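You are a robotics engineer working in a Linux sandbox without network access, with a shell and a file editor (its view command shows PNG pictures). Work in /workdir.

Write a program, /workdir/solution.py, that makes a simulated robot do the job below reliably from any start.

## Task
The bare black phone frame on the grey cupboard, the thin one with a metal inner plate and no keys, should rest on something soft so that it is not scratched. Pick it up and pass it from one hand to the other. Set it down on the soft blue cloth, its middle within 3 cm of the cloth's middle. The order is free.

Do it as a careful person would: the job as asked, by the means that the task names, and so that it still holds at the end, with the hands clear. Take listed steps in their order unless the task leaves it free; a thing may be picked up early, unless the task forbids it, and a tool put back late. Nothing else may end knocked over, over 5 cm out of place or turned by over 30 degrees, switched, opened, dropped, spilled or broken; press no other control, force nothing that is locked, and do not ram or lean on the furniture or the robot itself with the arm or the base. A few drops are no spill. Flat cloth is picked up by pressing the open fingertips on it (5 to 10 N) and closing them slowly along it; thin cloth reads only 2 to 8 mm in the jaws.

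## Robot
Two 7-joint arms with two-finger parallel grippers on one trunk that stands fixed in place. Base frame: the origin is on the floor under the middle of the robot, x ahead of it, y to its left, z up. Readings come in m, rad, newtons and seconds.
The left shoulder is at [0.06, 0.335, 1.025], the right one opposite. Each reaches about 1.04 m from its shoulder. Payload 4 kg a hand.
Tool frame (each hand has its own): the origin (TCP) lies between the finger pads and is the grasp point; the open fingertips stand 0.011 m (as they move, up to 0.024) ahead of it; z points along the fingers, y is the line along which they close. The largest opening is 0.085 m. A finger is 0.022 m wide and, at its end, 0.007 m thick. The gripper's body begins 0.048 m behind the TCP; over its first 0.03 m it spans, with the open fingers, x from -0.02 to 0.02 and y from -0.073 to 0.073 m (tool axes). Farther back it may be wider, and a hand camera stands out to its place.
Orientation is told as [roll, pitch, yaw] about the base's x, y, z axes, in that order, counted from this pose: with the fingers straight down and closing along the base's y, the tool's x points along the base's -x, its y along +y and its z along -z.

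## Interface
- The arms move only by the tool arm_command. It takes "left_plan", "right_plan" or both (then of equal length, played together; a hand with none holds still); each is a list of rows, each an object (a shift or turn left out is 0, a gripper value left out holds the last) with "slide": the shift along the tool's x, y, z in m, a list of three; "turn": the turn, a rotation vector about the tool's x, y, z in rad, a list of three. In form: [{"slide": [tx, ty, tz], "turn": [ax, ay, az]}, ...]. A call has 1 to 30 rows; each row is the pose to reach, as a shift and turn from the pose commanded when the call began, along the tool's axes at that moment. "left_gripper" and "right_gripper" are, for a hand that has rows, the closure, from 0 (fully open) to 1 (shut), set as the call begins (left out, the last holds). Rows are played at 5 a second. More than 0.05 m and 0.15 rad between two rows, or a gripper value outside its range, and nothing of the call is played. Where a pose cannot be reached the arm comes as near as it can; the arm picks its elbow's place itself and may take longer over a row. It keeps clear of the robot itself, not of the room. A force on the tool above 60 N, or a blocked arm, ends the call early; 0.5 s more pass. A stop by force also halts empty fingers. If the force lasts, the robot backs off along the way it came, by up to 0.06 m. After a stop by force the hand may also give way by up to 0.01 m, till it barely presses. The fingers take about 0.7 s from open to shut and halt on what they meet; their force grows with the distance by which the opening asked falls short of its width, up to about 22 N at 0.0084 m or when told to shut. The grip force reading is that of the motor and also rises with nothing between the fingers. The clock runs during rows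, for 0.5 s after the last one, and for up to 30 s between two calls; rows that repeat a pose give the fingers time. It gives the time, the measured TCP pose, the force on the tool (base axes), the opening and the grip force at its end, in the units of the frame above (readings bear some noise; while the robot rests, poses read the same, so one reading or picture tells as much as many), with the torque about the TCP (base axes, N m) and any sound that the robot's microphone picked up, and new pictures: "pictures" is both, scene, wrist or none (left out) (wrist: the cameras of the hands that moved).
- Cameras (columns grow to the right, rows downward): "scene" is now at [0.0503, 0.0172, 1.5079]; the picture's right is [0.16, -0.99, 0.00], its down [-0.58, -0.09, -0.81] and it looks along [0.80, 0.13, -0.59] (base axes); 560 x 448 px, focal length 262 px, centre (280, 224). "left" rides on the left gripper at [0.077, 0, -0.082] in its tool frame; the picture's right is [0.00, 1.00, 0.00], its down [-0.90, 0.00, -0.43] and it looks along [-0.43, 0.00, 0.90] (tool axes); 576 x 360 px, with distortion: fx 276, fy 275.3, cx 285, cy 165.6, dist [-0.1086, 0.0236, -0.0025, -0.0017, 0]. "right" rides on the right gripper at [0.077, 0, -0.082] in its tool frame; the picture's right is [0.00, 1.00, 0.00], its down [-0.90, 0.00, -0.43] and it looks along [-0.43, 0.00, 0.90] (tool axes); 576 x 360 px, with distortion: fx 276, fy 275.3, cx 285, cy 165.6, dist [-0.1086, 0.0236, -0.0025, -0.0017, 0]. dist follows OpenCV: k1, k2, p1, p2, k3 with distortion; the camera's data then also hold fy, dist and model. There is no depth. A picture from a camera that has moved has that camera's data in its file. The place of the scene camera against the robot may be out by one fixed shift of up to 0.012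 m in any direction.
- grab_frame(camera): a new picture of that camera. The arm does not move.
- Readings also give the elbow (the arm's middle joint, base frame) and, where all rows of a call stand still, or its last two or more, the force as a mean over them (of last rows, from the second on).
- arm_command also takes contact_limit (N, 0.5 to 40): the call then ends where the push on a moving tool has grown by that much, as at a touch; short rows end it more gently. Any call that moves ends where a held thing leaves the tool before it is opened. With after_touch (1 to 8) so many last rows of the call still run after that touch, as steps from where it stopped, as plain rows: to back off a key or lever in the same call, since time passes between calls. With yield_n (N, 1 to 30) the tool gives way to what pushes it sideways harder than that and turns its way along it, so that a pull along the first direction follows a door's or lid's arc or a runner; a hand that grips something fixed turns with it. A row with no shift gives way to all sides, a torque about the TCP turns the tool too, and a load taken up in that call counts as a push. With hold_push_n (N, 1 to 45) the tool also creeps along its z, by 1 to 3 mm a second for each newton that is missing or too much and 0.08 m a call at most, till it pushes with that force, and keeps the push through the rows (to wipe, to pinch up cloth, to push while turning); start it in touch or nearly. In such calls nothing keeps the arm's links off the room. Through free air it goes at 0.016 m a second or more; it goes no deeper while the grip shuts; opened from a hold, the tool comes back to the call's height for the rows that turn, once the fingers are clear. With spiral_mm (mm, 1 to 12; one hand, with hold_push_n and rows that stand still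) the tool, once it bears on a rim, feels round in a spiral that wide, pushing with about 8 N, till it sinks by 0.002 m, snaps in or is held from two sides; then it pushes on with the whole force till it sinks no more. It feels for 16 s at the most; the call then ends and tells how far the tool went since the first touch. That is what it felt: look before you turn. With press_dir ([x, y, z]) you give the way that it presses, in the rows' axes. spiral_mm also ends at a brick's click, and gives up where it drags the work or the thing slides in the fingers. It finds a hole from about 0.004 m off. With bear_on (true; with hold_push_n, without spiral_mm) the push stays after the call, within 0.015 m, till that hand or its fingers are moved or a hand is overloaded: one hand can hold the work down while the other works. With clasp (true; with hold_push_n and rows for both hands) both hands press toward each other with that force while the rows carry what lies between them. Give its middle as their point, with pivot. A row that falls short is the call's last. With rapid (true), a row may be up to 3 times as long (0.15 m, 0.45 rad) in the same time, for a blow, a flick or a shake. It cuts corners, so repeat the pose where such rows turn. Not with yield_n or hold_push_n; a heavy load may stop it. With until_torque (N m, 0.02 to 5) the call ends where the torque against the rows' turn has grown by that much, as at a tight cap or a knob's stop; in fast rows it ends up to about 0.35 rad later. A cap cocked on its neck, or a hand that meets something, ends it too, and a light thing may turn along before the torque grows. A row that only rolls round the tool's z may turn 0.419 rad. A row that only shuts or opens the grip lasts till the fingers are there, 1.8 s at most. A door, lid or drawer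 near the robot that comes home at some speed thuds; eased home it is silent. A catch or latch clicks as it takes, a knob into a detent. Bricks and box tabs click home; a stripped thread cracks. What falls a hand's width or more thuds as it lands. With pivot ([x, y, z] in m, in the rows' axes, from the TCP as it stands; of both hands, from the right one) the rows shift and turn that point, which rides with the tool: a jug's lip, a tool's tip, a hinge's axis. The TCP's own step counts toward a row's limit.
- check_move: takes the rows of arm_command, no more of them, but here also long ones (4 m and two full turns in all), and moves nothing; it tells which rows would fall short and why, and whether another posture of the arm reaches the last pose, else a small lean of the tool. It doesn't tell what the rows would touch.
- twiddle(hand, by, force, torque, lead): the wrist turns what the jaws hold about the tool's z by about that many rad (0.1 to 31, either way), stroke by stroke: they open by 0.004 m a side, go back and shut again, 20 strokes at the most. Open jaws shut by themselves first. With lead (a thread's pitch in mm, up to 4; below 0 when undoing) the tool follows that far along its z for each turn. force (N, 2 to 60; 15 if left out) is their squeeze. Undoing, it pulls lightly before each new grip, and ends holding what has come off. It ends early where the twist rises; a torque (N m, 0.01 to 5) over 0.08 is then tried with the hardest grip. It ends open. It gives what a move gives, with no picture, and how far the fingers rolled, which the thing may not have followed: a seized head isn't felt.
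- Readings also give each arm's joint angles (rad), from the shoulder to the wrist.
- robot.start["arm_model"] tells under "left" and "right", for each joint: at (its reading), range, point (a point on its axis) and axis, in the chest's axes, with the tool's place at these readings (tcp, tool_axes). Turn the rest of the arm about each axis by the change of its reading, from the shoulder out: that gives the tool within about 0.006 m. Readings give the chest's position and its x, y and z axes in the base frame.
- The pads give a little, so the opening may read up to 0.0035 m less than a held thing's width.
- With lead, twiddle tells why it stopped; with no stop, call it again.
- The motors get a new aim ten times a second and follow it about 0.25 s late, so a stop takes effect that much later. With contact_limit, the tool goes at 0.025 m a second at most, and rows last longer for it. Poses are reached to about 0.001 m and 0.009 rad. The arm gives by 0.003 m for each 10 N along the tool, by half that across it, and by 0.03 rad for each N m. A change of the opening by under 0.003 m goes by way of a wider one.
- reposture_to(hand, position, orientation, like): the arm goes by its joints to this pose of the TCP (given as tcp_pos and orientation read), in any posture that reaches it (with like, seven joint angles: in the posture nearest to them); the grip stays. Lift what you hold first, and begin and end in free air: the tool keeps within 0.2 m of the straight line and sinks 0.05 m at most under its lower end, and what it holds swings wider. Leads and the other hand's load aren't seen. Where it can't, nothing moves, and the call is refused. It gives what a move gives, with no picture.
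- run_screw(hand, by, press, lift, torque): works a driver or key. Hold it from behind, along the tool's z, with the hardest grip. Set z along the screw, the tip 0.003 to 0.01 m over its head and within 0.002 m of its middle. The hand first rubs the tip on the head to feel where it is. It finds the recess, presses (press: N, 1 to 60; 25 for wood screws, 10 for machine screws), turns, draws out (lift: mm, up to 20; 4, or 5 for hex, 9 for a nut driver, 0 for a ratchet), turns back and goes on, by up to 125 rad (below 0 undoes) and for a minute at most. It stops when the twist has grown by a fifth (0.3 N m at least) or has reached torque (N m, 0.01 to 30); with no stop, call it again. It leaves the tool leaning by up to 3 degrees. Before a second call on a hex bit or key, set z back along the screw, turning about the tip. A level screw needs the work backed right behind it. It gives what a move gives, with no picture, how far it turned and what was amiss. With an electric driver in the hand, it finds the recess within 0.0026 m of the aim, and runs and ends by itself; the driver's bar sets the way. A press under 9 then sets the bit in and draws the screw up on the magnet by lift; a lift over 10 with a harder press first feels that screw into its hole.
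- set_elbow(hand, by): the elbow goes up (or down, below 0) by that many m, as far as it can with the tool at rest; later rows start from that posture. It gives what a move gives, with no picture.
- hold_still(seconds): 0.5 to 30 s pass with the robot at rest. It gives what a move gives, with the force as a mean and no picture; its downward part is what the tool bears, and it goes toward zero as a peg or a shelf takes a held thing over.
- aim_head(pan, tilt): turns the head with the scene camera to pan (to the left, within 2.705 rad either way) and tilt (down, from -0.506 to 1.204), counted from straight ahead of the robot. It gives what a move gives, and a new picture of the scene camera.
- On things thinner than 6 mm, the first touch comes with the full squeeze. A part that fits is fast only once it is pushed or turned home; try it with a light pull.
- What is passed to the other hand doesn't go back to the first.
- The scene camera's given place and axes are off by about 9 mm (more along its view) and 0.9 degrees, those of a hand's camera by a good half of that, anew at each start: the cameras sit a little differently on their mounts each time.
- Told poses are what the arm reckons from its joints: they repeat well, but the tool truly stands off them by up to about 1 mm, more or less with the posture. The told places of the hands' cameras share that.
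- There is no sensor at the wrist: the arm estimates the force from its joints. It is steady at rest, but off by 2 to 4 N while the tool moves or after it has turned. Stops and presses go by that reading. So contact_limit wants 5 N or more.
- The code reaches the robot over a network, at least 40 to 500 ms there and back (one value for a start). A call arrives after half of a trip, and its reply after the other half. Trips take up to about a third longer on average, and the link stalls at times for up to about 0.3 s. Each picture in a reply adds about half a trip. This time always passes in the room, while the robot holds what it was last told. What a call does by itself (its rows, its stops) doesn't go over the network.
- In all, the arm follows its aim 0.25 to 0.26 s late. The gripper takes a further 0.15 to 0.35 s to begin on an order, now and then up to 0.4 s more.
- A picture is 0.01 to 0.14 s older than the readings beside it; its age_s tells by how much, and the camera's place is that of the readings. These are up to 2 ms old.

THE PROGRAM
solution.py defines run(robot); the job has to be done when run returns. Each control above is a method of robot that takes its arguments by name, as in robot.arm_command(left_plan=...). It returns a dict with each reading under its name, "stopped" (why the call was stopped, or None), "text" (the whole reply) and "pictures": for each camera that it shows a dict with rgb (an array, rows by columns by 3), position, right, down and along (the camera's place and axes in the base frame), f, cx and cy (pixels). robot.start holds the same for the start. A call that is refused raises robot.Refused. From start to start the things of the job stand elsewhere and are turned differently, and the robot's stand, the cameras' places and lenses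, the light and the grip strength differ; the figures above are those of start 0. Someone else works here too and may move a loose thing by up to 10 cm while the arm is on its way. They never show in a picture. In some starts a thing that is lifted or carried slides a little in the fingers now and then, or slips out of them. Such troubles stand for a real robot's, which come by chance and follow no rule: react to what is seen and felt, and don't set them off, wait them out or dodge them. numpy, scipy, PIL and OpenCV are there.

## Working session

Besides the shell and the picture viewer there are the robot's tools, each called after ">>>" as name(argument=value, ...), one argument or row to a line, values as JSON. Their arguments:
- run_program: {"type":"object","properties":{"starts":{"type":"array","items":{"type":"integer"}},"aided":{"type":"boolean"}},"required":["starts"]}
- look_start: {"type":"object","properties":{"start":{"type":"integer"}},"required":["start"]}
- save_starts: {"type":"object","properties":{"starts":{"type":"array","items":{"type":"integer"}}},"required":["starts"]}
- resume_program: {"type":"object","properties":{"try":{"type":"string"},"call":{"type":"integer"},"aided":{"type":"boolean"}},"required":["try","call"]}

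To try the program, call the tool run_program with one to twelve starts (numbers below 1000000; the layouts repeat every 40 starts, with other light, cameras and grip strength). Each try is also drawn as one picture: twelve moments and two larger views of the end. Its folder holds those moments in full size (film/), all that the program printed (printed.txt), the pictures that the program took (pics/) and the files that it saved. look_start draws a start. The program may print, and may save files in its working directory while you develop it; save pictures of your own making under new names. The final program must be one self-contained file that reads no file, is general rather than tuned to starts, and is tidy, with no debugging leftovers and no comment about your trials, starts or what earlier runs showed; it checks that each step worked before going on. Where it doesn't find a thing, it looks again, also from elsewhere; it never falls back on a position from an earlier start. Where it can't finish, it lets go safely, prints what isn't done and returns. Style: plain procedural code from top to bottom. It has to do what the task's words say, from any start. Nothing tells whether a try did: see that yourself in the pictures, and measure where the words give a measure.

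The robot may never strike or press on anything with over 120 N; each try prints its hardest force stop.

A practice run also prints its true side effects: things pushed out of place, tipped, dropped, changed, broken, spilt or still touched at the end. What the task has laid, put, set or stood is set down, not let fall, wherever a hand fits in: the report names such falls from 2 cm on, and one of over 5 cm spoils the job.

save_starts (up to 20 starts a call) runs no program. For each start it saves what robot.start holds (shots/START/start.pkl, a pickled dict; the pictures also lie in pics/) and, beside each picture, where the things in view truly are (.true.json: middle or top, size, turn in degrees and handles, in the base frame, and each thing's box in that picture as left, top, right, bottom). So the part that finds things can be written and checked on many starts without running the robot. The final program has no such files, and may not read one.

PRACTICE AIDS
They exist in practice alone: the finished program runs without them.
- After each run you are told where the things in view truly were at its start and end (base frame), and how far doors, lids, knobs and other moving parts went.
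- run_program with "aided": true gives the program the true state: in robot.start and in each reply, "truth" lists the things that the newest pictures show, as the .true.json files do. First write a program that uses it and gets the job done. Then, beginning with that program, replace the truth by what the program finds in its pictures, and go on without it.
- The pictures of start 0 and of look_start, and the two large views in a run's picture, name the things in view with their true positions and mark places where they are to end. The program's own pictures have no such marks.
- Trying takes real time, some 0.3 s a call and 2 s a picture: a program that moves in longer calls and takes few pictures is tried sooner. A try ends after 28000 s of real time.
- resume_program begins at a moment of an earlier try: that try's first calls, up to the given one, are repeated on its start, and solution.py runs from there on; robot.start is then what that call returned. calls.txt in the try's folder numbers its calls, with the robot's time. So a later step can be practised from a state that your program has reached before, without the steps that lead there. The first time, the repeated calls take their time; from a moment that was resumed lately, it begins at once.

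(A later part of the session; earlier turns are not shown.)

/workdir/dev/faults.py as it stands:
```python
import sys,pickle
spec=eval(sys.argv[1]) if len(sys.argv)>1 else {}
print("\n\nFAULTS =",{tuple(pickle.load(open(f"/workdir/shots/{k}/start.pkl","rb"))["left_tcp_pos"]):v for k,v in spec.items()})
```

```bash
cd /workdir && ls dev && cat -n dev/main.py | sed -n 1,360p
```

```text
base.py
build.sh
common.py
dbg.py
faults.py
g1.py
g2.py
hook.py
jp.py
k2.py
k3.py
k4.py
k5.py
k6.py
k7.py
kin.py
main.py
p1.py
p2.py
p3.py
p4.py
p5.py
plan.py
proto2.py
r2.py
r3.py
r4.py
r5.py
reachmap.py
see0.py
sheet.py
summ.py
t1.py
t2.py
t3.py
t4.py
t5.py
wh.py
     1	"""Pick up the bare phone frame, pass it to the other hand and set it down on the blue cloth.
     2	
     3	Lengths are in metres. A pose is a 4 x 4 matrix in the base frame. The phone frame's own x runs
     4	along it and its z points out of its open side. It is gripped across its width, one end by each
     5	hand. The hands lean back with their cameras on top, so each sees the whole frame as it holds it.
     6	"""
     7	from types import SimpleNamespace
     8	
     9	import cv2
    10	import numpy as np
    11	from numpy.linalg import inv, norm
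    12	from scipy.spatial.transform import Rotation
    13	
    14	X, Y, Z = np.eye(3)
    15	SIDE = {"left": 1, "right": -1}
    16	OTHER = {"left": "right", "right": "left"}
    17	
    18	# The things: sizes by which they are recognised.
    19	LENGTH, WIDTH, THICKNESS = 0.140, 0.068, 0.006
    20	PLATE_ENDS, PLATE_HALF_WIDTH, STRIP_SIDES = (-0.0466, 0.0276), 0.0272, (-0.0039, 0.0065)
    21	CLOTH_SIDE, CLOTH_THICKNESS = 0.138, 0.005
    22	ROUGH_WORKTOP = 0.8  # a first guess of the cupboard's height, replaced by what the fingers feel
    23	
    24	# The hands.
    25	OPEN, NARROW = 0.085, 0.075  # finger openings
    26	LEAN = np.radians(45)
    27	REACHES = (0.05, 0.036, 0.057)  # places to grip, counted from the frame's middle
    28	TAKING_DEPTH = 0.004  # how far the taking fingers reach under the frame
    29	HOVER, CARRY, NEAR, LOW = 0.10, 0.04, 0.025, 0.008  # heights over the grip or the resting place
    30	PASSING_SHIFT, PASSING_TILT = 0.02, np.radians(18)  # towards the robot, to bring both wrists into easy reach
    31	
    32	# Where each hand waits and overlooks the cupboard: position, heading and the arm's posture.
    33	POSTS = {
    34	    "left": ([0.58, 0.17, 1.03], 0.0, [1.08, 0.24, 0.72, 2.01, 0.59, 0.26, -0.95]),
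    35	    "right": ([0.56, -0.24, 1.03], 0.7, [0.0, 0.2, 0.08, 2.02, 2.04, -0.58, -1.5]),
    36	}
    37	OTHER_VIEWS = ([0.05, -0.07, -0.04], [0.0, 0.04, 0.08])  # shifts from a post: ahead, outward, up
    38	
    39	GOOD_FIT = 0.65  # share of a model's edge points that must be found in a picture
    40	PLACING_TOLERANCE = 0.02
    41	ATTEMPTS = 10
    42	
    43	
    44	class Setback(Exception):
    45	    """A step did not work."""
    46	
    47	
    48	# ---------------------------------------------------------------- poses
    49	
    50	def shift(vector):
    51	    pose = np.eye(4)
    52	    pose[:3, 3] = vector
    53	    return pose
    54	
    55	
    56	def turn(vector):
    57	    pose = np.eye(4)
    58	    pose[:3, :3] = cv2.Rodrigues(np.array(vector, float))[0]
    59	    return pose
    60	
    61	
    62	def raised(pose, height):
    63	    return shift(height * Z) @ pose
    64	
    65	
    66	def apply(pose, points):
    67	    return points @ pose[:3, :3].T + pose[:3, 3]
    68	
    69	
    70	def difference(start, end):
    71	    """The shift and the rotation vector that lead from one pose to another."""
    72	    return end[:3, 3] - start[:3, 3], Rotation.from_matrix(end[:3, :3] @ start[:3, :3].T).as_rotvec()
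    73	
    74	
    75	def distance(start, end):
    76	    """How far two poses are apart, with a turn counted at half the frame's length."""
    77	    slide, spin = difference(start, end)
    78	    return max(norm(slide), norm(spin) * LENGTH / 2)
    79	
    80	
    81	def path(start, goals, step):
    82	    """Poses along straight lines through the goals, at most a step or 0.1 rad apart."""
    83	    poses = []
    84	    for goal in goals:
    85	        slide, spin = difference(start, goal)
    86	        count = 1 + int(max(norm(slide) / step, norm(spin) / 0.1))
    87	        for share in np.arange(1, count + 1) / count:
    88	            poses.append(shift(start[:3, 3] + share * slide) @ turn(share * spin) @ shift(-start[:3, 3]) @ start)
    89	        start = goal
    90	    return poses
    91	
    92	
    93	def flat(position, heading):
    94	    return shift(position) @ turn(heading * Z)
    95	
    96	
    97	def heading_of(pose):
    98	    return np.arctan2(pose[1, 0], pose[0, 0])
    99	
   100	
   101	def facing(frame, direction):
   102	    """The frame's pose, taken end for end if need be, so that its x points along the direction."""
   103	    return frame if frame[:3, 0] @ direction > 0 else frame @ turn(np.pi * Z)
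   104	
   105	
   106	def leaning(pose):
   107	    """The tool's pose that points ahead and down along a pose's x, with the camera on top."""
   108	    return pose @ turn(-LEAN * Y) @ turn(np.pi * X)
   109	
   110	
   111	def post(hand):
   112	    return leaning(flat(*POSTS[hand][:2]))
   113	
   114	
   115	def fingertip(opening):
   116	    """The point between the fingertips' lower corners, in the tool's axes; they advance as they close."""
   117	    return np.array([-0.011, 0, np.sqrt(0.057**2 - (opening / 2 - 0.005)**2) - 0.0319])
   118	
   119	
   120	def grip_pose(frame, reach, depth=0.0):
   121	    """The tool's pose that grips the near end of the frame, the fingertips so deep under its underside."""
   122	    return leaning(frame @ shift([-reach, 0, -THICKNESS / 2 - depth])) @ shift(-fingertip(WIDTH))
   123	
   124	
   125	# ---------------------------------------------------------------- pictures
   126	
   127	def make_view(picture):
   128	    grey = cv2.GaussianBlur(picture["rgb"].astype(np.float32).max(axis=2), (0, 0), 0.8)
   129	    axes = np.array([picture["right"], picture["down"], picture["along"]], float)
   130	    return dict(picture, axes=axes, grey=grey + 0.15 * grey.mean())
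   131	
   132	
   133	def sample(view, image, points):
   134	    """The image's values at a table of points in the room; NaN outside the picture."""
   135	    x, y, z = np.moveaxis((points - view["position"]) @ view["axes"].T, -1, 0)
   136	    x, y = x / np.maximum(z, 1e-3), y / np.maximum(z, 1e-3)
   137	    k1, k2, p1, p2, k3 = view["dist"]
   138	    r2 = np.minimum(x * x + y * y, 3)
   139	    radial = 1 + r2 * (k1 + r2 * (k2 + r2 * k3))
   140	    column = view["cx"] + view["f"] * (x * radial + 2 * p1 * x * y + p2 * (r2 + 2 * x * x))
   141	    row = view["cy"] + view["fy"] * (y * radial + p1 * (r2 + 2 * y * y) + 2 * p2 * x * y)
   142	    return cv2.remap(image, np.float32(column), np.float32(row), cv2.INTER_LINEAR, borderValue=np.nan)
   143	
   144	
   145	def edge_model(*outlines):
   146	    """Points and directions along outlines that, as the camera sees them, are dark on their left."""
   147	    lines = [np.array(line, float) for corners in outlines for line in zip(corners, corners[1:])]
   148	    shares = np.linspace(0.1, 0.9, 16)[:, None]
   149	    return (np.concatenate([a + shares * (b - a) for a, b in lines]),
   150	            np.repeat([b - a for a, b in lines], len(shares), axis=0))
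   151	
   152	
   153	def frame_edges(with_rim):
   154	    """The metal plate and the strip on it, which measure best; the rim's two ends tell the frame from other things."""
   155	    (near, far), side, (right, left) = PLATE_ENDS, PLATE_HALF_WIDTH, STRIP_SIDES
   156	    floor, top, end = -0.001, 0.002, LENGTH / 2
   157	    plate = [(near, side, floor), (far, side, floor), (far, -side, floor), (near, -side, floor), (near, side, floor)]
   158	    strip = [(near, right, floor), (far, right, floor)], [(far, left, floor), (near, left, floor)]
   159	    rim = [(end, -0.03, top), (end, 0.03, top)], [(-end, 0.03, top), (-end, -0.03, top)]
   160	    return edge_model(plate, *strip, *(rim if with_rim else ()))
   161	
   162	
   163	def pad_edges(opening):
   164	    """The dark inner faces of the two finger pads."""
   165	    tip = fingertip(opening)[2]
   166	    corners = [(0.012, tip - 0.036), (0.012, tip), (-0.012, tip), (-0.012, tip - 0.036)]
   167	    return edge_model([(x, opening / 2, z) for x, z in corners], [(x, -opening / 2, z) for x, z in corners[::-1]])
   168	
   169	
   170	def place_edges(view, model, pose):
   171	    """The model's points in the room, and for each the step of one pixel across its edge."""
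   172	    points = apply(pose, model[0])
   173	    rays = points - view["position"]
   174	    across = np.cross(rays, model[1] @ pose[:3, :3].T)
   175	    return points, across * (norm(rays, axis=1) / norm(across, axis=1) / view["f"])[:, None]
   176	
   177	
   178	def snap_to_edges(view, model, pose, pivot, play):
   179	    """Pull the model onto the nearest edges; gives the share of its points that lie on one, and its pose."""
   180	    for pixels in (5, 4, 3, 2, 2):
   181	        points, across = place_edges(view, model, pose)
   182	        offsets = np.arange(-pixels - 1, pixels + 1.1, 0.25)
   183	        profiles = sample(view, view["grey"], points[:, None] + offsets[:, None] * across[:, None])
   184	        rise = np.nan_to_num((profiles[:, 8:] - profiles[:, :-8]) / profiles.mean(axis=1, keepdims=True))
   185	        miss, clearness = offsets[4 + rise.argmax(axis=1)], np.clip(rise.max(axis=1) / 0.1, 0, 1)
   186	        weight = clearness / (1 + (miss / (0.3 * pixels))**2)
   187	        slope = across @ pivot[:3, :3] / (across**2).sum(axis=1, keepdims=True)
   188	        jacobian = np.c_[slope, np.cross(apply(inv(pivot), points), slope)] * play
   189	        step = play * np.linalg.solve(jacobian.T * weight @ jacobian + np.eye(6), jacobian.T @ (weight * miss))
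   190	        pose = pivot @ shift(step[:3]) @ turn(step[3:]) @ inv(pivot) @ pose
   191	    return np.mean(clearness * (np.abs(miss) < 1.1)), pose
   192	
   193	
   194	def fit_edges(view, model, guess, pivot, play):
   195	    """The best fit of the model near a guess; play is how far it may shift along and turn about the pivot's axes."""
   196	    play, fit = np.array(play), (0, guess)
   197	    for share in (1, 0.4):
   198	        steps = np.random.default_rng(0).uniform(-share, share, (1500, 6)) * play
   199	        steps[0] = 0
   200	        changes = np.tile(np.eye(4), (len(steps), 1, 1))
   201	        changes[:, :3, 3], changes[:, :3, :3] = steps[:, :3], Rotation.from_rotvec(steps[:, 3:]).as_matrix()
   202	        changes = pivot @ changes @ inv(pivot)
   203	        points, across = place_edges(view, model, fit[1])
   204	        points = points @ changes[:, :3, :3].transpose(0, 2, 1) + changes[:, None, :3, 3]
   205	        light, dark = (sample(view, view["grey"], points + pixels * across) for pixels in (3, -3))
   206	        contrast = np.clip(np.nan_to_num(np.log(light / dark)), -0.3, 0.3).mean(axis=1)
   207	        starts = changes[[0, *np.argsort(-contrast)[:6]]] @ fit[1]
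   208	        fit = max((snap_to_edges(view, model, pose, pivot, play) for pose in starts), key=lambda fit: fit[0])
   209	    return fit
   210	
   211	
   212	CELL = 0.003
   213	
   214	
   215	def plan_grid(height):
   216	    """A level grid of points over all that the hands can reach."""
   217	    x, y = np.meshgrid(np.arange(0.4, 1.1, CELL), np.arange(-0.6, 0.6, CELL), indexing="ij")
   218	    return np.dstack([x, y, np.full_like(x, height)])
   219	
   220	
   221	def frame_candidates(view, table):
   222	    """Poses on the table that look like a black slab with a bright plate in it."""
   223	    grid = plan_grid(table + THICKNESS / 2)
   224	    plan = np.log(sample(view, view["grey"], grid))
   225	    plan = np.where(np.isnan(plan), np.nanmedian(plan), plan)
   226	    headings, scores = np.radians(np.arange(0, 360, 10)), []
   227	    x, y = CELL * np.mgrid[-30:31, -30:31]
   228	    for heading in headings:
   229	        along, aside = x * np.cos(heading) + y * np.sin(heading), np.abs(y * np.cos(heading) - x * np.sin(heading))
   230	        outside = np.maximum(np.abs(along) - LENGTH / 2, aside - WIDTH / 2)
   231	        plate = (PLATE_ENDS[0] < along) & (along < PLATE_ENDS[1]) & (aside < PLATE_HALF_WIDTH)
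   232	        window = outside < 0.006
   233	        pattern = np.where(plate, 1 - 0.4 * (aside < 0.005), 0.5 * (outside > 0))
   234	        pattern = (pattern - pattern[window].mean()) / pattern[window].std()
   235	        match, mean, power = (cv2.filter2D(image, -1, np.float32(kernel * window / window.sum()))
   236	                              for image, kernel in ((plan, pattern), (plan, 1), (plan**2, 1)))
   237	        scores.append(match / np.sqrt(power - mean**2 + 0.01))
   238	    score, heading = np.max(scores, axis=0), headings[np.argmax(scores, axis=0)]
   239	    peaks = np.argwhere(score == cv2.dilate(score, np.ones((11, 11))))
   240	    peaks = sorted(map(tuple, peaks), key=lambda peak: -score[peak])[:6]
   241	    return [flat(grid[peak], heading[peak]) for peak in peaks]
   242	
   243	
   244	def find_lying_frame(view, table, expected=None):
   245	    """The pose of the frame where it lies, or None."""
   246	    model, play = frame_edges(with_rim=True), np.array([0.012, 0.008, 0.012, 0.05, 0.05, 0.12])
   247	    fits = [] if expected is None else [fit_edges(view, model, expected, expected, play)]
   248	    if not fits or fits[0][0] < 0.85:
   249	        fits += [fit_edges(view, model, pose, pose, play) for pose in frame_candidates(view, table)]
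   250	    quality, frame = max(fits, key=lambda fit: fit[0])
   251	    return snap_to_edges(view, frame_edges(with_rim=False), frame, frame, play)[1] if quality > GOOD_FIT else None
   252	
   253	
   254	def find_cloth(view, table, last):
   255	    """The cloth's pose, or None. If it shows only in part, it has moved no more than that part proves."""
   256	    grid = plan_grid(table + CLOTH_THICKNESS)
   257	    red, _, blue = cv2.split(cv2.GaussianBlur(view["rgb"].astype(np.float32), (0, 0), 1) + 8)
   258	    blueness = sample(view, np.log(blue / red), grid)
   259	    mask = np.nan_to_num(blueness - np.nanmedian(blueness)) > 0.35
   260	    if last is not None:
   261	        mask &= norm(grid - last[:3, 3], axis=2) < 0.2
   262	    mask = cv2.morphologyEx(np.uint8(mask), cv2.MORPH_OPEN, np.ones((3, 3)))
   263	    cover = cv2.blur(np.float32(mask), (int(CLOTH_SIDE / CELL),) * 2)
   264	    if cover.max() < 0.1:
   265	        return None
   266	    middle = grid[np.unravel_index(cover.argmax(), cover.shape)]
   267	    points = grid[(mask > 0) & (norm(grid - middle, axis=2) < 0.9 * CLOTH_SIDE)]
   268	    centre, sides, angle = cv2.minAreaRect(np.float32(points[:, :2]))
   269	    if np.abs(np.array(sides) - CLOTH_SIDE).max() < 0.015:
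   270	        return flat([*centre, middle[2]], np.radians((angle + 45) % 90 - 45))
   271	    if last is None:
   272	        return None
   273	    points = apply(inv(last), points)
   274	    centre, slack = (points.max(axis=0) + points.min(axis=0)) / 2, np.maximum(CLOTH_SIDE - np.ptp(points, axis=0), 0) / 2
   275	    return last @ shift(centre - np.clip(centre, -slack, slack))
   276	
   277	
   278	# ---------------------------------------------------------------- the arms' postures
   279	
   280	def arm_shape(robot, hand, joints):
   281	    """The tool's pose at these joint angles, and each joint's axis and a point on it."""
   282	    model = robot.start["arm_model"][hand]
   283	    link, tool_pose = shift(robot.start["chest position"]), shift(model["tcp"])
   284	    link[:3, :3], tool_pose[:3, :3] = np.transpose(robot.start["chest axes"]), np.transpose(model["tool_axes"])
   285	    axes, points = [], []
   286	    for axis, point, angle in zip(np.array(model["axis"]), np.array(model["point"]), joints - model["at"]):
   287	        axes.append(link[:3, :3] @ axis)
   288	        points.append(apply(link, point))
   289	        link = link @ shift(point) @ turn(angle * axis) @ shift(-point)
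   290	    return link @ tool_pose, np.array(axes), np.array(points)
   291	
   292	
   293	def follow(robot, hand, joints, goal):
   294	    """The joint angles that reach a pose by the least motion, the error left, and the joints' points."""
   295	    for _ in range(8):
   296	        pose, axes, points = arm_shape(robot, hand, joints)
   297	        slide, spin = difference(pose, goal)
   298	        error = np.r_[slide, 0.3 * spin]
   299	        if norm(error) < 3e-4:
   300	            break
   301	        jacobian = np.r_[np.cross(axes, pose[:3, 3] - points).T, 0.3 * axes.T]
   302	        step = jacobian.T @ np.linalg.solve(jacobian @ jacobian.T + 1e-4 * np.eye(6), error)
   303	        joints = joints + step / max(1, np.abs(step).max() / 0.4)
   304	    return joints, norm(error), points
   305	
   306	
   307	def strain(robot, hand, joints, route):
   308	    """How hard a route is for the arm: under 1 it is easy, over 2 it is not to be tried."""
   309	    low, high = np.transpose(robot.start["arm_model"][hand]["range"])
   310	    worst = 0
   311	    for pose in path(arm_shape(robot, hand, joints)[0], route, 0.04):
   312	        joints, error, points = follow(robot, hand, joints, pose)
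   313	        shoulder, elbow, wrist = points[[1, 3, 5]]
   314	        outward = SIDE[hand] * np.cross(Z, wrist - shoulder)
   315	        room = norm(np.linspace(wrist, pose[:3, 3], 4) - POSTS[OTHER[hand]][0], axis=1).min()
   316	        worst = max(worst,
   317	                    error / 0.002,  # the tool falls short
   318	                    2 - np.minimum(joints - low, high - joints).min() / 0.15,  # a joint nears its limit
   319	                    (elbow - shoulder) @ outward / norm(outward) / 0.06,  # the elbow swings outward
   320	                    (0.05 - SIDE[hand] * elbow[1]) / 0.12,  # it crosses to the other side
   321	                    (wrist[2] + 0.06 - elbow[2]) / 0.06,  # it hangs low
   322	                    (0.27 - room) / 0.1)  # the hand nears the other hand's post
   323	    return worst
   324	
   325	
   326	def best_posture(robot, hand, route):
   327	    """The least strain of a route from the hand's post, and the posture there that gives it."""
   328	    usual = follow(robot, hand, np.array(POSTS[hand][2]), post(hand))[0]
   329	    options = [(strain(robot, hand, usual, route), usual)]
   330	    for swing in (0.15, -0.15):
   331	        joints = usual
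   332	        for _ in range(8):
   333	            if min(option[0] for option in options) < 0.7:
   334	                break
   335	            joints = follow(robot, hand, joints + swing * np.array([1, 0, 1, 0, 0, 0, 0]), post(hand))[0]
   336	            options.append((strain(robot, hand, joints, route), joints))
   337	    return min(options, key=lambda option: option[0])
   338	
   339	
   340	# ---------------------------------------------------------------- moving and looking
   341	
   342	UPRIGHT = np.diag([-1.0, 1.0, -1.0])  # the tool's axes when its orientation reads zero
   343	
   344	
   345	def tool(job, hand):
   346	    pose = shift(job.now[hand + "_tcp_pos"])
   347	    pose[:3, :3] = Rotation.from_euler("xyz", job.now[hand + "_orientation"]).as_matrix() @ UPRIGHT
   348	    return pose
   349	
   350	
   351	def holds(job, hand):
   352	    return WIDTH / 2 < job.now[hand + "_gripper_width"] < WIDTH + 0.003
   353	
   354	
   355	def send_rows(job, hand, poses, **options):
   356	    """Take the tool through the poses; gives why it stopped, or None."""
   357	    for first in range(0, len(poses), 30):
   358	        steps = [difference(np.eye(4), inv(tool(job, hand)) @ pose) for pose in poses[first:first + 30]]
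   359	        rows = [{"slide": slide.tolist(), "turn": spin.tolist()} for slide, spin in steps]
   360	        job.now = job.robot.arm_command(**{hand + "_plan": rows}, **options)
```

```bash
cd /workdir && cat -n dev/main.py | sed -n 360,700p
```

```text
   360	        job.now = job.robot.arm_command(**{hand + "_plan": rows}, **options)
   361	        if job.now["stopped"]:
   362	            return job.now["stopped"]
   363	    return None
   364	
   365	
   366	def move(job, hand, goals, step=0.04, carried=np.eye(4), **options):
   367	    """Take the tool, or what it carries at that pose in its axes, through the goals."""
   368	    poses = [pose @ inv(carried) for pose in path(tool(job, hand) @ carried, goals, step)]
   369	    stopped = send_rows(job, hand, poses, **options)
   370	    if stopped or distance(tool(job, hand), poses[-1]) > 0.008:
   371	        raise Setback(stopped or f"the {hand} hand fell short of its goal")
   372	
   373	
   374	def touch_down(job, hand, travel):
   375	    """Lower the hand gently until it touches; tells whether it did."""
   376	    here = tool(job, hand)
   377	    return bool(send_rows(job, hand, path(here, [raised(here, -travel)], 0.001), contact_limit=5))
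   378	
   379	
   380	def set_fingers(job, hand, opening):
   381	    job.now = job.robot.arm_command(**{hand + "_plan": [{"slide": [0, 0, 0]}], hand + "_gripper": 1 - opening / OPEN})
   382	
   383	
   384	def take_posture(job, hand, joints):
   385	    """Bring the hand to its post with the arm in this posture."""
   386	    if np.abs(np.array(job.now[hand + "_joint angles"]) - joints).max() > 0.1:
   387	        orientation = Rotation.from_matrix(post(hand)[:3, :3] @ UPRIGHT).as_euler("xyz")
   388	        job.now = job.robot.reposture_to(hand=hand, position=POSTS[hand][0], orientation=orientation.tolist(),
   389	                                         like=[float(angle) for angle in joints])
   390	    move(job, hand, [post(hand)])
   391	
   392	
   393	def look(job, hand):
   394	    """A picture from the hand's camera, its place corrected by where it sees the open finger pads."""
   395	    view = make_view(job.robot.grab_frame(camera=hand)["pictures"][hand])
   396	    here, opening = tool(job, hand), job.now[hand + "_gripper_width"]
   397	    if opening > OPEN - 0.001:
   398	        quality, seen = fit_edges(view, pad_edges(opening), here, here, [0.013, 0.013, 0.013, 0, 0, 0])
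   399	        if quality > job.mount_fit[hand]:
   400	            job.mount_fit[hand], job.mount_error[hand] = quality, (inv(here) @ seen)[:3, 3]
   401	    view["position"] = view["position"] - here[:3, :3] @ job.mount_error[hand]
   402	    return view
   403	
   404	
   405	def views_from_posts(job, hands):
   406	    """Pictures from hands that wait at their posts and then, as long as more are asked for, from elsewhere."""
   407	    for hand in hands:
   408	        yield look(job, hand)
   409	    for offset in OTHER_VIEWS:
   410	        for hand in hands:
   411	            move(job, hand, [shift(np.multiply(offset, [1, SIDE[hand], 1])) @ post(hand)])
   412	            view = look(job, hand)
   413	            move(job, hand, [post(hand)])
   414	            yield view
   415	
   416	
   417	def locate_frame(job):
   418	    for view in views_from_posts(job, ["left", "right"]):
   419	        frame = find_lying_frame(view, job.table)
   420	        if frame is not None:
   421	            return frame
   422	    raise Setback("the phone frame is not to be seen")
   423	
   424	
   425	def locate_cloth(job, views):
   426	    for view in views:
   427	        cloth = find_cloth(view, job.table, job.cloth)
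   428	        if cloth is not None:
   429	            job.cloth = cloth
   430	            return
   431	    raise Setback("the blue cloth is not to be seen")
   432	
   433	
   434	def see_held_frame(job, holder, looker):
   435	    """Check that the frame is still held and measure anew, with one hand's camera, how it sits in the fingers."""
   436	    if not holds(job, holder):
   437	        raise Setback(f"the frame is not in the {holder} hand")
   438	    view, here = look(job, looker), tool(job, holder)
   439	    play = [0.007, 0.003, 0.007, 0.03, 0.4, 0.03]
   440	    quality, frame = fit_edges(view, frame_edges(with_rim=False), here @ job.held, here, play)
   441	    if quality > GOOD_FIT:
   442	        job.held = inv(here) @ frame
   443	    return here @ job.held
   444	
   445	
   446	def carry(job, hand, goals):
   447	    """Take the held frame through the goals, making up at each for any slide in the fingers."""
   448	    for goal in goals:
   449	        move(job, hand, [goal], step=0.025, carried=facing(job.held, Z))
   450	        see_held_frame(job, hand, hand)
   451	
   452	
   453	# ---------------------------------------------------------------- routes of the frame
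   454	
   455	def lifting_route(frame):
   456	    """Just off the table and back towards the hand, clear of whatever overhangs the far end; then up."""
   457	    free = raised(frame, 0.005) @ turn(0.03 * Y)
   458	    return [free, free @ shift(-0.025 * X), raised(frame, CARRY) @ shift(-0.025 * X)]
   459	
   460	
   461	def carrying_route(job, hand, frame):
   462	    """Low over the table: into line with the cloth, away from the things at the back, and then sideways over it."""
   463	    goal = raised(resting_pose(job.cloth, hand), CARRY) if job.taker else passing_pose(job.cloth, hand)
   464	    in_line = flat([job.cloth[0, 3], frame[1, 3], goal[2, 3]], heading_of(frame))
   465	    sideways = path(in_line, [goal], 0.01)
   466	    return [in_line, sideways[len(sideways) // 2], goal]
   467	
   468	
   469	def passing_pose(cloth, hand):
   470	    """Where the frame changes hands, low over the cloth; its x points away from this hand."""
   471	    place = cloth[:3, 3] + CARRY * Z - PASSING_SHIFT * X
   472	    return shift(place) @ turn(-PASSING_TILT * Y) @ turn(-SIDE[hand] * np.pi / 2 * Z)
   473	
   474	
   475	def resting_pose(cloth, hand):
   476	    """The frame on the middle of the cloth: square to it, or corner to corner if the hand reaches across."""
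   477	    slant = 0 if SIDE[hand] * cloth[1, 3] > 0 else -SIDE[hand] * np.pi / 4
   478	    return raised(cloth, THICKNESS / 2) @ turn(slant * Z)
   479	
   480	
   481	def squared(frame, direction):
   482	    """The lying frame's pose without the slight tilt that is only an error of sight."""
   483	    frame = facing(frame, direction)
   484	    roll = np.arcsin(frame[2, 1])
   485	    return flat(frame[:3, 3], heading_of(frame)) @ turn(X * (roll if abs(roll) > 0.05 else 0))
   486	
   487	
   488	# ---------------------------------------------------------------- the steps of the job
   489	
   490	def choose_hand(job, frame):
   491	    """The hand that is to pick the frame up, the direction it points in, and the posture it starts from."""
   492	    hands = [job.taker] if job.taker else sorted(SIDE, key=lambda hand: SIDE[hand] * job.cloth[1, 3])
   493	    options = []
   494	    for hand in hands:
   495	        from_shoulder = frame[:3, 3] - job.robot.start["arm_model"][hand]["point"][1]
   496	        for direction in (from_shoulder * [1, 1, 0], from_shoulder * [-1, -1, 0]):
   497	            lying = squared(frame, direction)
   498	            route = [raised(lying, HOVER), lying] + lifting_route(lying) + carrying_route(job, hand, lying)
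   499	            cost, joints = best_posture(job.robot, hand, [grip_pose(pose, job.reach) for pose in route])
   500	            if cost < 1.5:
   501	                return hand, lying[:3, 0], joints
   502	            options.append((cost, hand, lying[:3, 0], joints))
   503	    cost, *choice = min(options, key=lambda option: option[0])
   504	    if cost > 2:
   505	        raise Setback("the frame lies out of reach")
   506	    return choice
   507	
   508	
   509	def line_up(job, hand, frame, direction):
   510	    """Follow the lying frame down, stage by stage, until the fingertips are just over it and it lies still."""
   511	    height = HOVER
   512	    for _ in range(15):
   513	        goal, here = grip_pose(squared(frame, direction), job.reach), tool(job, hand)
   514	        if height == HOVER:
   515	            move(job, hand, [raised(here, max(0, goal[2, 3] + HOVER - here[2, 3])), raised(goal, HOVER)])
   516	        else:
   517	            move(job, hand, [raised(goal, height)], step=0.005, contact_limit=10,
   518	                 **{hand + "_gripper": 1 - NARROW / OPEN})
   519	        seen = find_lying_frame(look(job, hand), job.table, frame)
   520	        if seen is None and height == HOVER:
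   521	            raise Setback("the frame is no longer under the hand")
   522	        miss = np.inf if seen is None else distance(goal, grip_pose(squared(seen, direction), job.reach))
   523	        frame = frame if seen is None else seen
   524	        if height == LOW and miss < 0.002:
   525	            return frame
   526	        height = HOVER if miss > 0.02 else NEAR if height == HOVER or miss > 0.004 else LOW
   527	    raise Setback("the frame does not lie still")
   528	
   529	
   530	def pick_up(job, hand, frame, direction):
   531	    """Set the fingertips down on either side of the frame, grip it and lift it."""
   532	    frame = line_up(job, hand, frame, direction)
   533	    touch_down(job, hand, 0.018)
   534	    frame, here = find_lying_frame(look(job, hand), job.table, frame), tool(job, hand)
   535	    if frame is None:
   536	        raise Setback("the frame is not between the fingers")
   537	    along, aside, above = apply(inv(facing(frame, direction)) @ here, fingertip(NARROW)) + [job.reach, 0, THICKNESS / 2]
   538	    if abs(along) > 0.006 or abs(aside) > (NARROW - WIDTH) / 2:
   539	        raise Setback("the frame is not between the fingers")
   540	    if above > 0.002:
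   541	        job.reach = REACHES[(REACHES.index(job.reach) + 1) % len(REACHES)]
   542	        raise Setback("a fingertip came down on something beside the frame")
   543	    job.table = apply(here, fingertip(NARROW))[2]
   544	    move(job, hand, [raised(here, max(0.001, -above))])
   545	    set_fingers(job, hand, 0)
   546	    job.held = inv(tool(job, hand)) @ frame
   547	    lying = facing(see_held_frame(job, hand, hand), direction)
   548	    move(job, hand, lifting_route(lying), step=0.008, carried=facing(job.held, Z))
   549	    return facing(see_held_frame(job, hand, hand), direction)
   550	
   551	
   552	def take_hold(job, giver, taker):
   553	    """Bring the open fingers down around the free end of the held frame and close them."""
   554	    frame, direction = tool(job, giver) @ job.held, -SIDE[taker] * Y
   555	    for height in (0.06, NEAR, 0, 0, 0):
   556	        goal = grip_pose(facing(frame, direction), REACHES[0], TAKING_DEPTH - height)
   557	        move(job, taker, [goal], **({} if height > NEAR else {"step": 0.005, "contact_limit": 10}))
   558	        frame = see_held_frame(job, giver, taker)
   559	        if distance(tool(job, taker), grip_pose(facing(frame, direction), REACHES[0], TAKING_DEPTH)) < 0.0025:
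   560	            set_fingers(job, taker, 0)
   561	            break
   562	    if not holds(job, taker):
   563	        raise Setback("the second hand got no hold of the frame")
   564	    return frame
   565	
   566	
   567	def pass_over(job, giver):
   568	    """Pass the held frame to the other hand over the cloth and take the first hand away."""
   569	    taker = OTHER[giver]
   570	    passing, resting = passing_pose(job.cloth, taker), resting_pose(job.cloth, taker)
   571	    route = [passing @ shift(0.06 * Z), passing, raised(resting, CARRY), resting, raised(resting, HOVER)]
   572	    take_posture(job, taker, best_posture(job.robot, taker, [grip_pose(pose, REACHES[0]) for pose in route])[1])
   573	    for tries_left in (2, 1, 0):
   574	        carry(job, giver, [passing_pose(job.cloth, giver)])
   575	        try:
   576	            frame = take_hold(job, giver, taker)
   577	            break
   578	        except Setback:
   579	            if not tries_left or not holds(job, giver):
   580	                raise
   581	            set_fingers(job, taker, OPEN)
   582	            move(job, taker, [raised(tool(job, taker), 0.05)])
   583	    set_fingers(job, giver, OPEN)
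   584	    if not holds(job, taker):
   585	        raise Setback("the frame fell as the first hand let go")
   586	    job.taker, job.held = taker, inv(tool(job, taker)) @ frame
   587	    withdraw(job, giver)
   588	    see_held_frame(job, taker, taker)
   589	
   590	
   591	def lay_down(job, hand):
   592	    """Lower the held frame onto the middle of the cloth until it rests there."""
   593	    for _ in range(4):
   594	        cloth = job.cloth
   595	        carry(job, hand, [raised(resting_pose(cloth, hand), CARRY)])
   596	        locate_cloth(job, [look(job, hand)])
   597	        if distance(cloth, job.cloth) < 0.01:
   598	            break
   599	    resting = resting_pose(job.cloth, hand)
   600	    carry(job, hand, [raised(resting, NEAR), raised(resting, 0.012) @ turn(0.02 * Y)])
   601	    for _ in range(3):
   602	        touch_down(job, hand, 0.02)
   603	        if see_held_frame(job, hand, hand)[2, 3] < resting[2, 3] + 0.007:
   604	            return
   605	    raise Setback("the frame does not come to rest on the cloth")
   606	
   607	
   608	def withdraw(job, hand):
   609	    """Open the fingers, lift the hand clear and bring it back to its post."""
   610	    here = tool(job, hand)
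   611	    if distance(here, post(hand)) < 0.01:
   612	        return
   613	    if job.now[hand + "_gripper_width"] < NARROW - 0.002:
   614	        set_fingers(job, hand, NARROW + 0.002)
   615	    move(job, hand, [raised(here, max(0, job.table + HOVER + NEAR - here[2, 3]))], step=0.02)
   616	    set_fingers(job, hand, OPEN)
   617	    if strain(job.robot, hand, np.array(job.now[hand + "_joint angles"]), [post(hand)]) < 1:
   618	        move(job, hand, [post(hand)])
   619	    else:
   620	        take_posture(job, hand, POSTS[hand][2])
   621	
   622	
   623	def let_go_safely(job):
   624	    """Bring both hands back to their posts; one that still holds the frame sets it down first."""
   625	    for hand in sorted(SIDE, key=lambda hand: (holds(job, hand), hand == job.taker)):
   626	        try:
   627	            if holds(job, hand) and not holds(job, OTHER[hand]):
   628	                touch_down(job, hand, tool(job, hand)[2, 3] - job.table)
   629	            withdraw(job, hand)
   630	        except (Setback, job.robot.Refused) as setback:
   631	            print(f"The {hand} hand could not withdraw: {setback}")
   632	
   633	
   634	def go_to_posts(job):
   635	    """Draw both hands in to free air, and from there turn them to overlook the cupboard."""
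   636	    far = [hand for hand in SIDE if distance(tool(job, hand), post(hand)) > 0.01]
   637	    for hand in far:
   638	        here = tool(job, hand)
   639	        move(job, hand, [shift([0.42, 0.22 * SIDE[hand], 1.05] - here[:3, 3]) @ here], **{hand + "_gripper": 0})
   640	    for hand in far:
   641	        take_posture(job, hand, POSTS[hand][2])
   642	
   643	
   644	def run(robot):
   645	    job = SimpleNamespace(
   646	        robot=robot,
   647	        now=robot.start,  # the latest readings
   648	        mount_error=dict.fromkeys(SIDE, np.zeros(3)),  # of each hand's camera, in the tool's axes
   649	        mount_fit=dict.fromkeys(SIDE, 0.5),  # how well the pads were seen when that was measured
   650	        table=ROUGH_WORKTOP,
   651	        cloth=None,  # its pose when last seen
   652	        reach=REACHES[0],
   653	        held=None,  # the frame's pose in the axes of the hand that holds it
   654	        taker=None)  # the hand that the frame was passed to; only this one handles it from then on
   655	    laid_down = False
   656	    for attempts_left in range(ATTEMPTS, -1, -1):
   657	        try:
   658	            go_to_posts(job)
   659	            locate_cloth(job, views_from_posts(job, ["right", "left"]))
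   660	            frame = locate_frame(job)
   661	            off_centre = norm((frame - job.cloth)[:2, 3])
   662	            if laid_down and off_centre < PLACING_TOLERANCE:
   663	                print(f"Done: the frame changed hands and lies {off_centre * 100:.1f} cm from the cloth's middle.")
   664	                return
   665	            if not attempts_left:
   666	                break
   667	
   668	            laid_down = False
   669	            hand, direction, joints = choose_hand(job, frame)
   670	            take_posture(job, hand, joints)
   671	            frame = pick_up(job, hand, frame, direction)
   672	            locate_cloth(job, views_from_posts(job, [OTHER[hand]]))
   673	            carry(job, hand, carrying_route(job, hand, frame))
   674	            if not job.taker:
   675	                pass_over(job, hand)
   676	            lay_down(job, job.taker)
   677	            laid_down = True
   678	            withdraw(job, job.taker)
   679	        except (Setback, robot.Refused) as setback:
   680	            print(f"Setback: {setback}")
   681	            let_go_safely(job)
   682	    if not job.taker:
   683	        print("Not done: the frame has not been passed from one hand to the other.")
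   684	    print("Not done: the frame is not known to have been set down on the middle of the cloth.")
```

```bash
cd /workdir && cat dev/build.sh dev/hook.py dev/r5.py dev/summ.py; ls; ls runs 2>/dev/null | tail -5
```

```text
#!/bin/bash
cd /workdir/dev
if [ "$1" = dev ]; then (cat main.py; python3 faults.py "${2:-dict()}"; cat hook.py) > ../solution.py; else cp main.py ../solution.py; fi
python3 -c "import ast;ast.parse(open('/workdir/solution.py').read())" && wc -l ../solution.py


# ---- development wrapper
import pickle as _pickle, sys as _sys, time as _time
_run = run
def run(robot):
    log, notes = [], open("notes.txt", "w")
    counts, faults = {}, FAULTS.get(tuple(robot.start["left_tcp_pos"]), [])
    def note(*a): print(*a, file=notes, flush=True)
    def stack():
        f, names = _sys._getframe(2), []
        while f and f.f_code.co_name != "run":
            names.append(f.f_code.co_name); f = f.f_back
        return ">".join(n for n in names[::-1] if n not in ("send_rows", "wrapped"))
    class Proxy:
        start, Refused = robot.start, robot.Refused
        def __getattr__(self, name):
            def call(**kw):
                tag = stack(); counts[tag] = counts.get(tag, 0) + 1
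                hit = [f for f in faults if f[0] == tag and f[1] == counts[tag]]
                if hit:
                    last = [r for _, _, r in log if "clock" in r][-1]
                    holder = [h for h in SIDE if 0.05 < last[h + "_gripper_width"] < 0.071][0]
                    rows = kw.get(holder + "_plan")
                    if rows and int(hit[0][2] * len(rows)):
                        robot.arm_command(**{holder + "_plan": rows[:int(hit[0][2] * len(rows))]})
                    robot.arm_command(**{holder + "_plan": [{"slide": [0, 0, 0]}] * 2, holder + "_gripper": 0.1})
                    r = robot.arm_command(**{holder + "_plan": [{"slide": [0, 0, 0]}], holder + "_gripper": 1})
                    note("FAULT", hit[0]); print("FAULT", hit[0])
                    if rows: r = dict(r, stopped="injected drop")
                    else: r = getattr(robot, name)(**kw)
                else:
                    r = getattr(robot, name)(**kw)
                log.append((tag, name, r))
                hand = kw.get("hand") or kw.get("camera") or ("left" if "left_plan" in kw else "right")
                if name == "grab_frame":
                    t = [t for t in r.get("truth", []) if t["name"] == "phone frame"]
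                    note(len(log), tag, hand, "PIC", *[(t["centre"], t["yaw"], t["tilt"], t["foot_top_z"]) for t in t])
                else:
                    note(len(log), tag, hand, "t", r["clock"], r[hand + "_tcp_pos"], "w", r[hand + "_gripper_width"], "F", r[hand + "_force"], "el", np.round(r[hand + "_elbow"], 2).tolist(), r["stopped"] or "")
                return r
            return call
    def spy(name):
        f = globals()[name]
        def wrapped(*a, **k):
            out = f(*a, **k)
            T = out[1] if isinstance(out, tuple) else out
            extra = "%.3f" % out[0] if isinstance(out, tuple) else ""
            note("      ->", name, extra, None if T is None else (np.round(T[:3, 3], 4).tolist(), np.round(Rotation.from_matrix(T[:3, :3]).as_euler("xyz", degrees=True), 1).tolist()))
            return out
        globals()[name] = wrapped
    if not globals().get("_spied"):
        for n in ("find_lying_frame", "find_cloth", "see_held_frame"): spy(n)
    try: _run(Proxy())
    finally: _pickle.dump(log, open("log.pkl", "wb"))
import os; os.environ['OMP_NUM_THREADS']='1'; os.environ['OPENBLAS_NUM_THREADS']='1'
from reachmap import *
cv2.setNumThreads(1)
def pre(var,hand,lying):
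    h=heading_of(lying); P=POSTS[hand][0]
    if var=='a': return []
    if var[0]=='s':
        a=np.radians(float(var[1:]))
        return [leaning(flat(P,POSTS[hand][1])@turn(a*Y)), leaning(flat(P,h)@turn(a*Y))]
    if var[0]=='t':
        return [leaning(flat(P,h)@turn(np.radians(float(var[1:]))*Y))]
def cell(a):
    cx,cy,x,y,h,taker,var=a
    job=SimpleNamespace(robot=robot,cloth=flat([cx,cy,0.805],0),taker=taker,reach=0.05)
    frame=flat([x,y,0.805],np.radians(h)); hand=taker or 'left'
    lying=squared(frame,frame[:3,0])
    route=[grip_pose(p,0.05) for p in [raised(lying, HOVER), lying] + lifting_route(lying) + carrying_route(job, hand, lying)]
    if var=='x':   # any posture at the hover pose
        best=(99,None); rng=np.random.default_rng(0)
        for k in range(14):
            j=np.array(POSTS[hand][2])*[rng.uniform(-0.2,1),1,rng.uniform(-0.2,1),0.7,1,1,1]+[0,0.6,0,0,rng.uniform(-2,2),rng.uniform(-1,1),rng.uniform(-1,1)]
            for _ in range(3): j,e,_p=follow(robot,hand,j,route[0])
            c=strain(robot,hand,j,route)
            if c<best[0]: best=(c,j)
            if c<0.7: break
        c,j=best
        if j is None: return ' -- '
    else:
        route=pre(var,hand,lying)+route
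        c,j=best_posture(robot,hand,route)
    return '%4.1f%s'%(min(c,99),'ejoilr'[terms(hand,j,route).argmax()])
if __name__=='__main__':
    cases=[(cx,cy,cx-0.02*s,cy+(1-s)*0.2,-90*s) for cx,cy in [(0.674,-0.073),(0.724,-0.073),(0.774,-0.073),(0.674,-0.173),(0.724,-0.173),(0.774,-0.173)] for s in (0.4,0.55,0.7,0.85,1)]
    with Pool(2) as p:
        for var in sys.argv[1:]:
            out=p.map(cell,[c+(None,var) for c in cases]); print('%-4s'%var,' | '.join(' '.join(out[i:i+5]) for i in range(0,30,5)))
import sys, glob, pickle, numpy as np, os, re
for d in sorted(sum((glob.glob('/workdir/runs/'+a+'*') for a in sys.argv[1:]), [])):
    if not os.path.exists(d+'/log.pkl'): print(d,'no log'); continue
    log = pickle.load(open(d+'/log.pkl','rb'))
    rs = [r for t,n,r in log if 'left_elbow' in r]
    le = np.array([r['left_elbow'] for r in rs]); re_ = np.array([r['right_elbow'] for r in rs])
    F = max(np.linalg.norm(r[h+'_force']) for r in rs for h in ('left','right'))
    n_line = sum(1 for t,n,r in log if t.endswith('line_up>look'))
    n_take = sum(1 for t,n,r in log if t.endswith('take_hold>move'))
    odd = [(i+1,t,r['stopped'][:70]) for i,(t,n,r) in enumerate(log) if r.get('stopped') and 'touch_down' not in t]
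    notouch = [(i+1,t) for i,(t,n,r) in enumerate(log) if 'touch_down' in t and not r.get('stopped')]
    print(os.path.basename(d), len(log), 'calls; elbowL y %.2f..%.2f z>%.2f, R y %.2f..%.2f z>%.2f; F %.1f; lineup %d take %d'%(le[:,1].min(),le[:,1].max(),le[:,2].min(),re_[:,1].min(),re_[:,1].max(),re_[:,2].min(),F,n_line,n_take), odd or '', notouch or '')
dev
pics
runs
shots
solution.py
start0
015_start13
015_start16
015_start25
015_start30
015_start31
```

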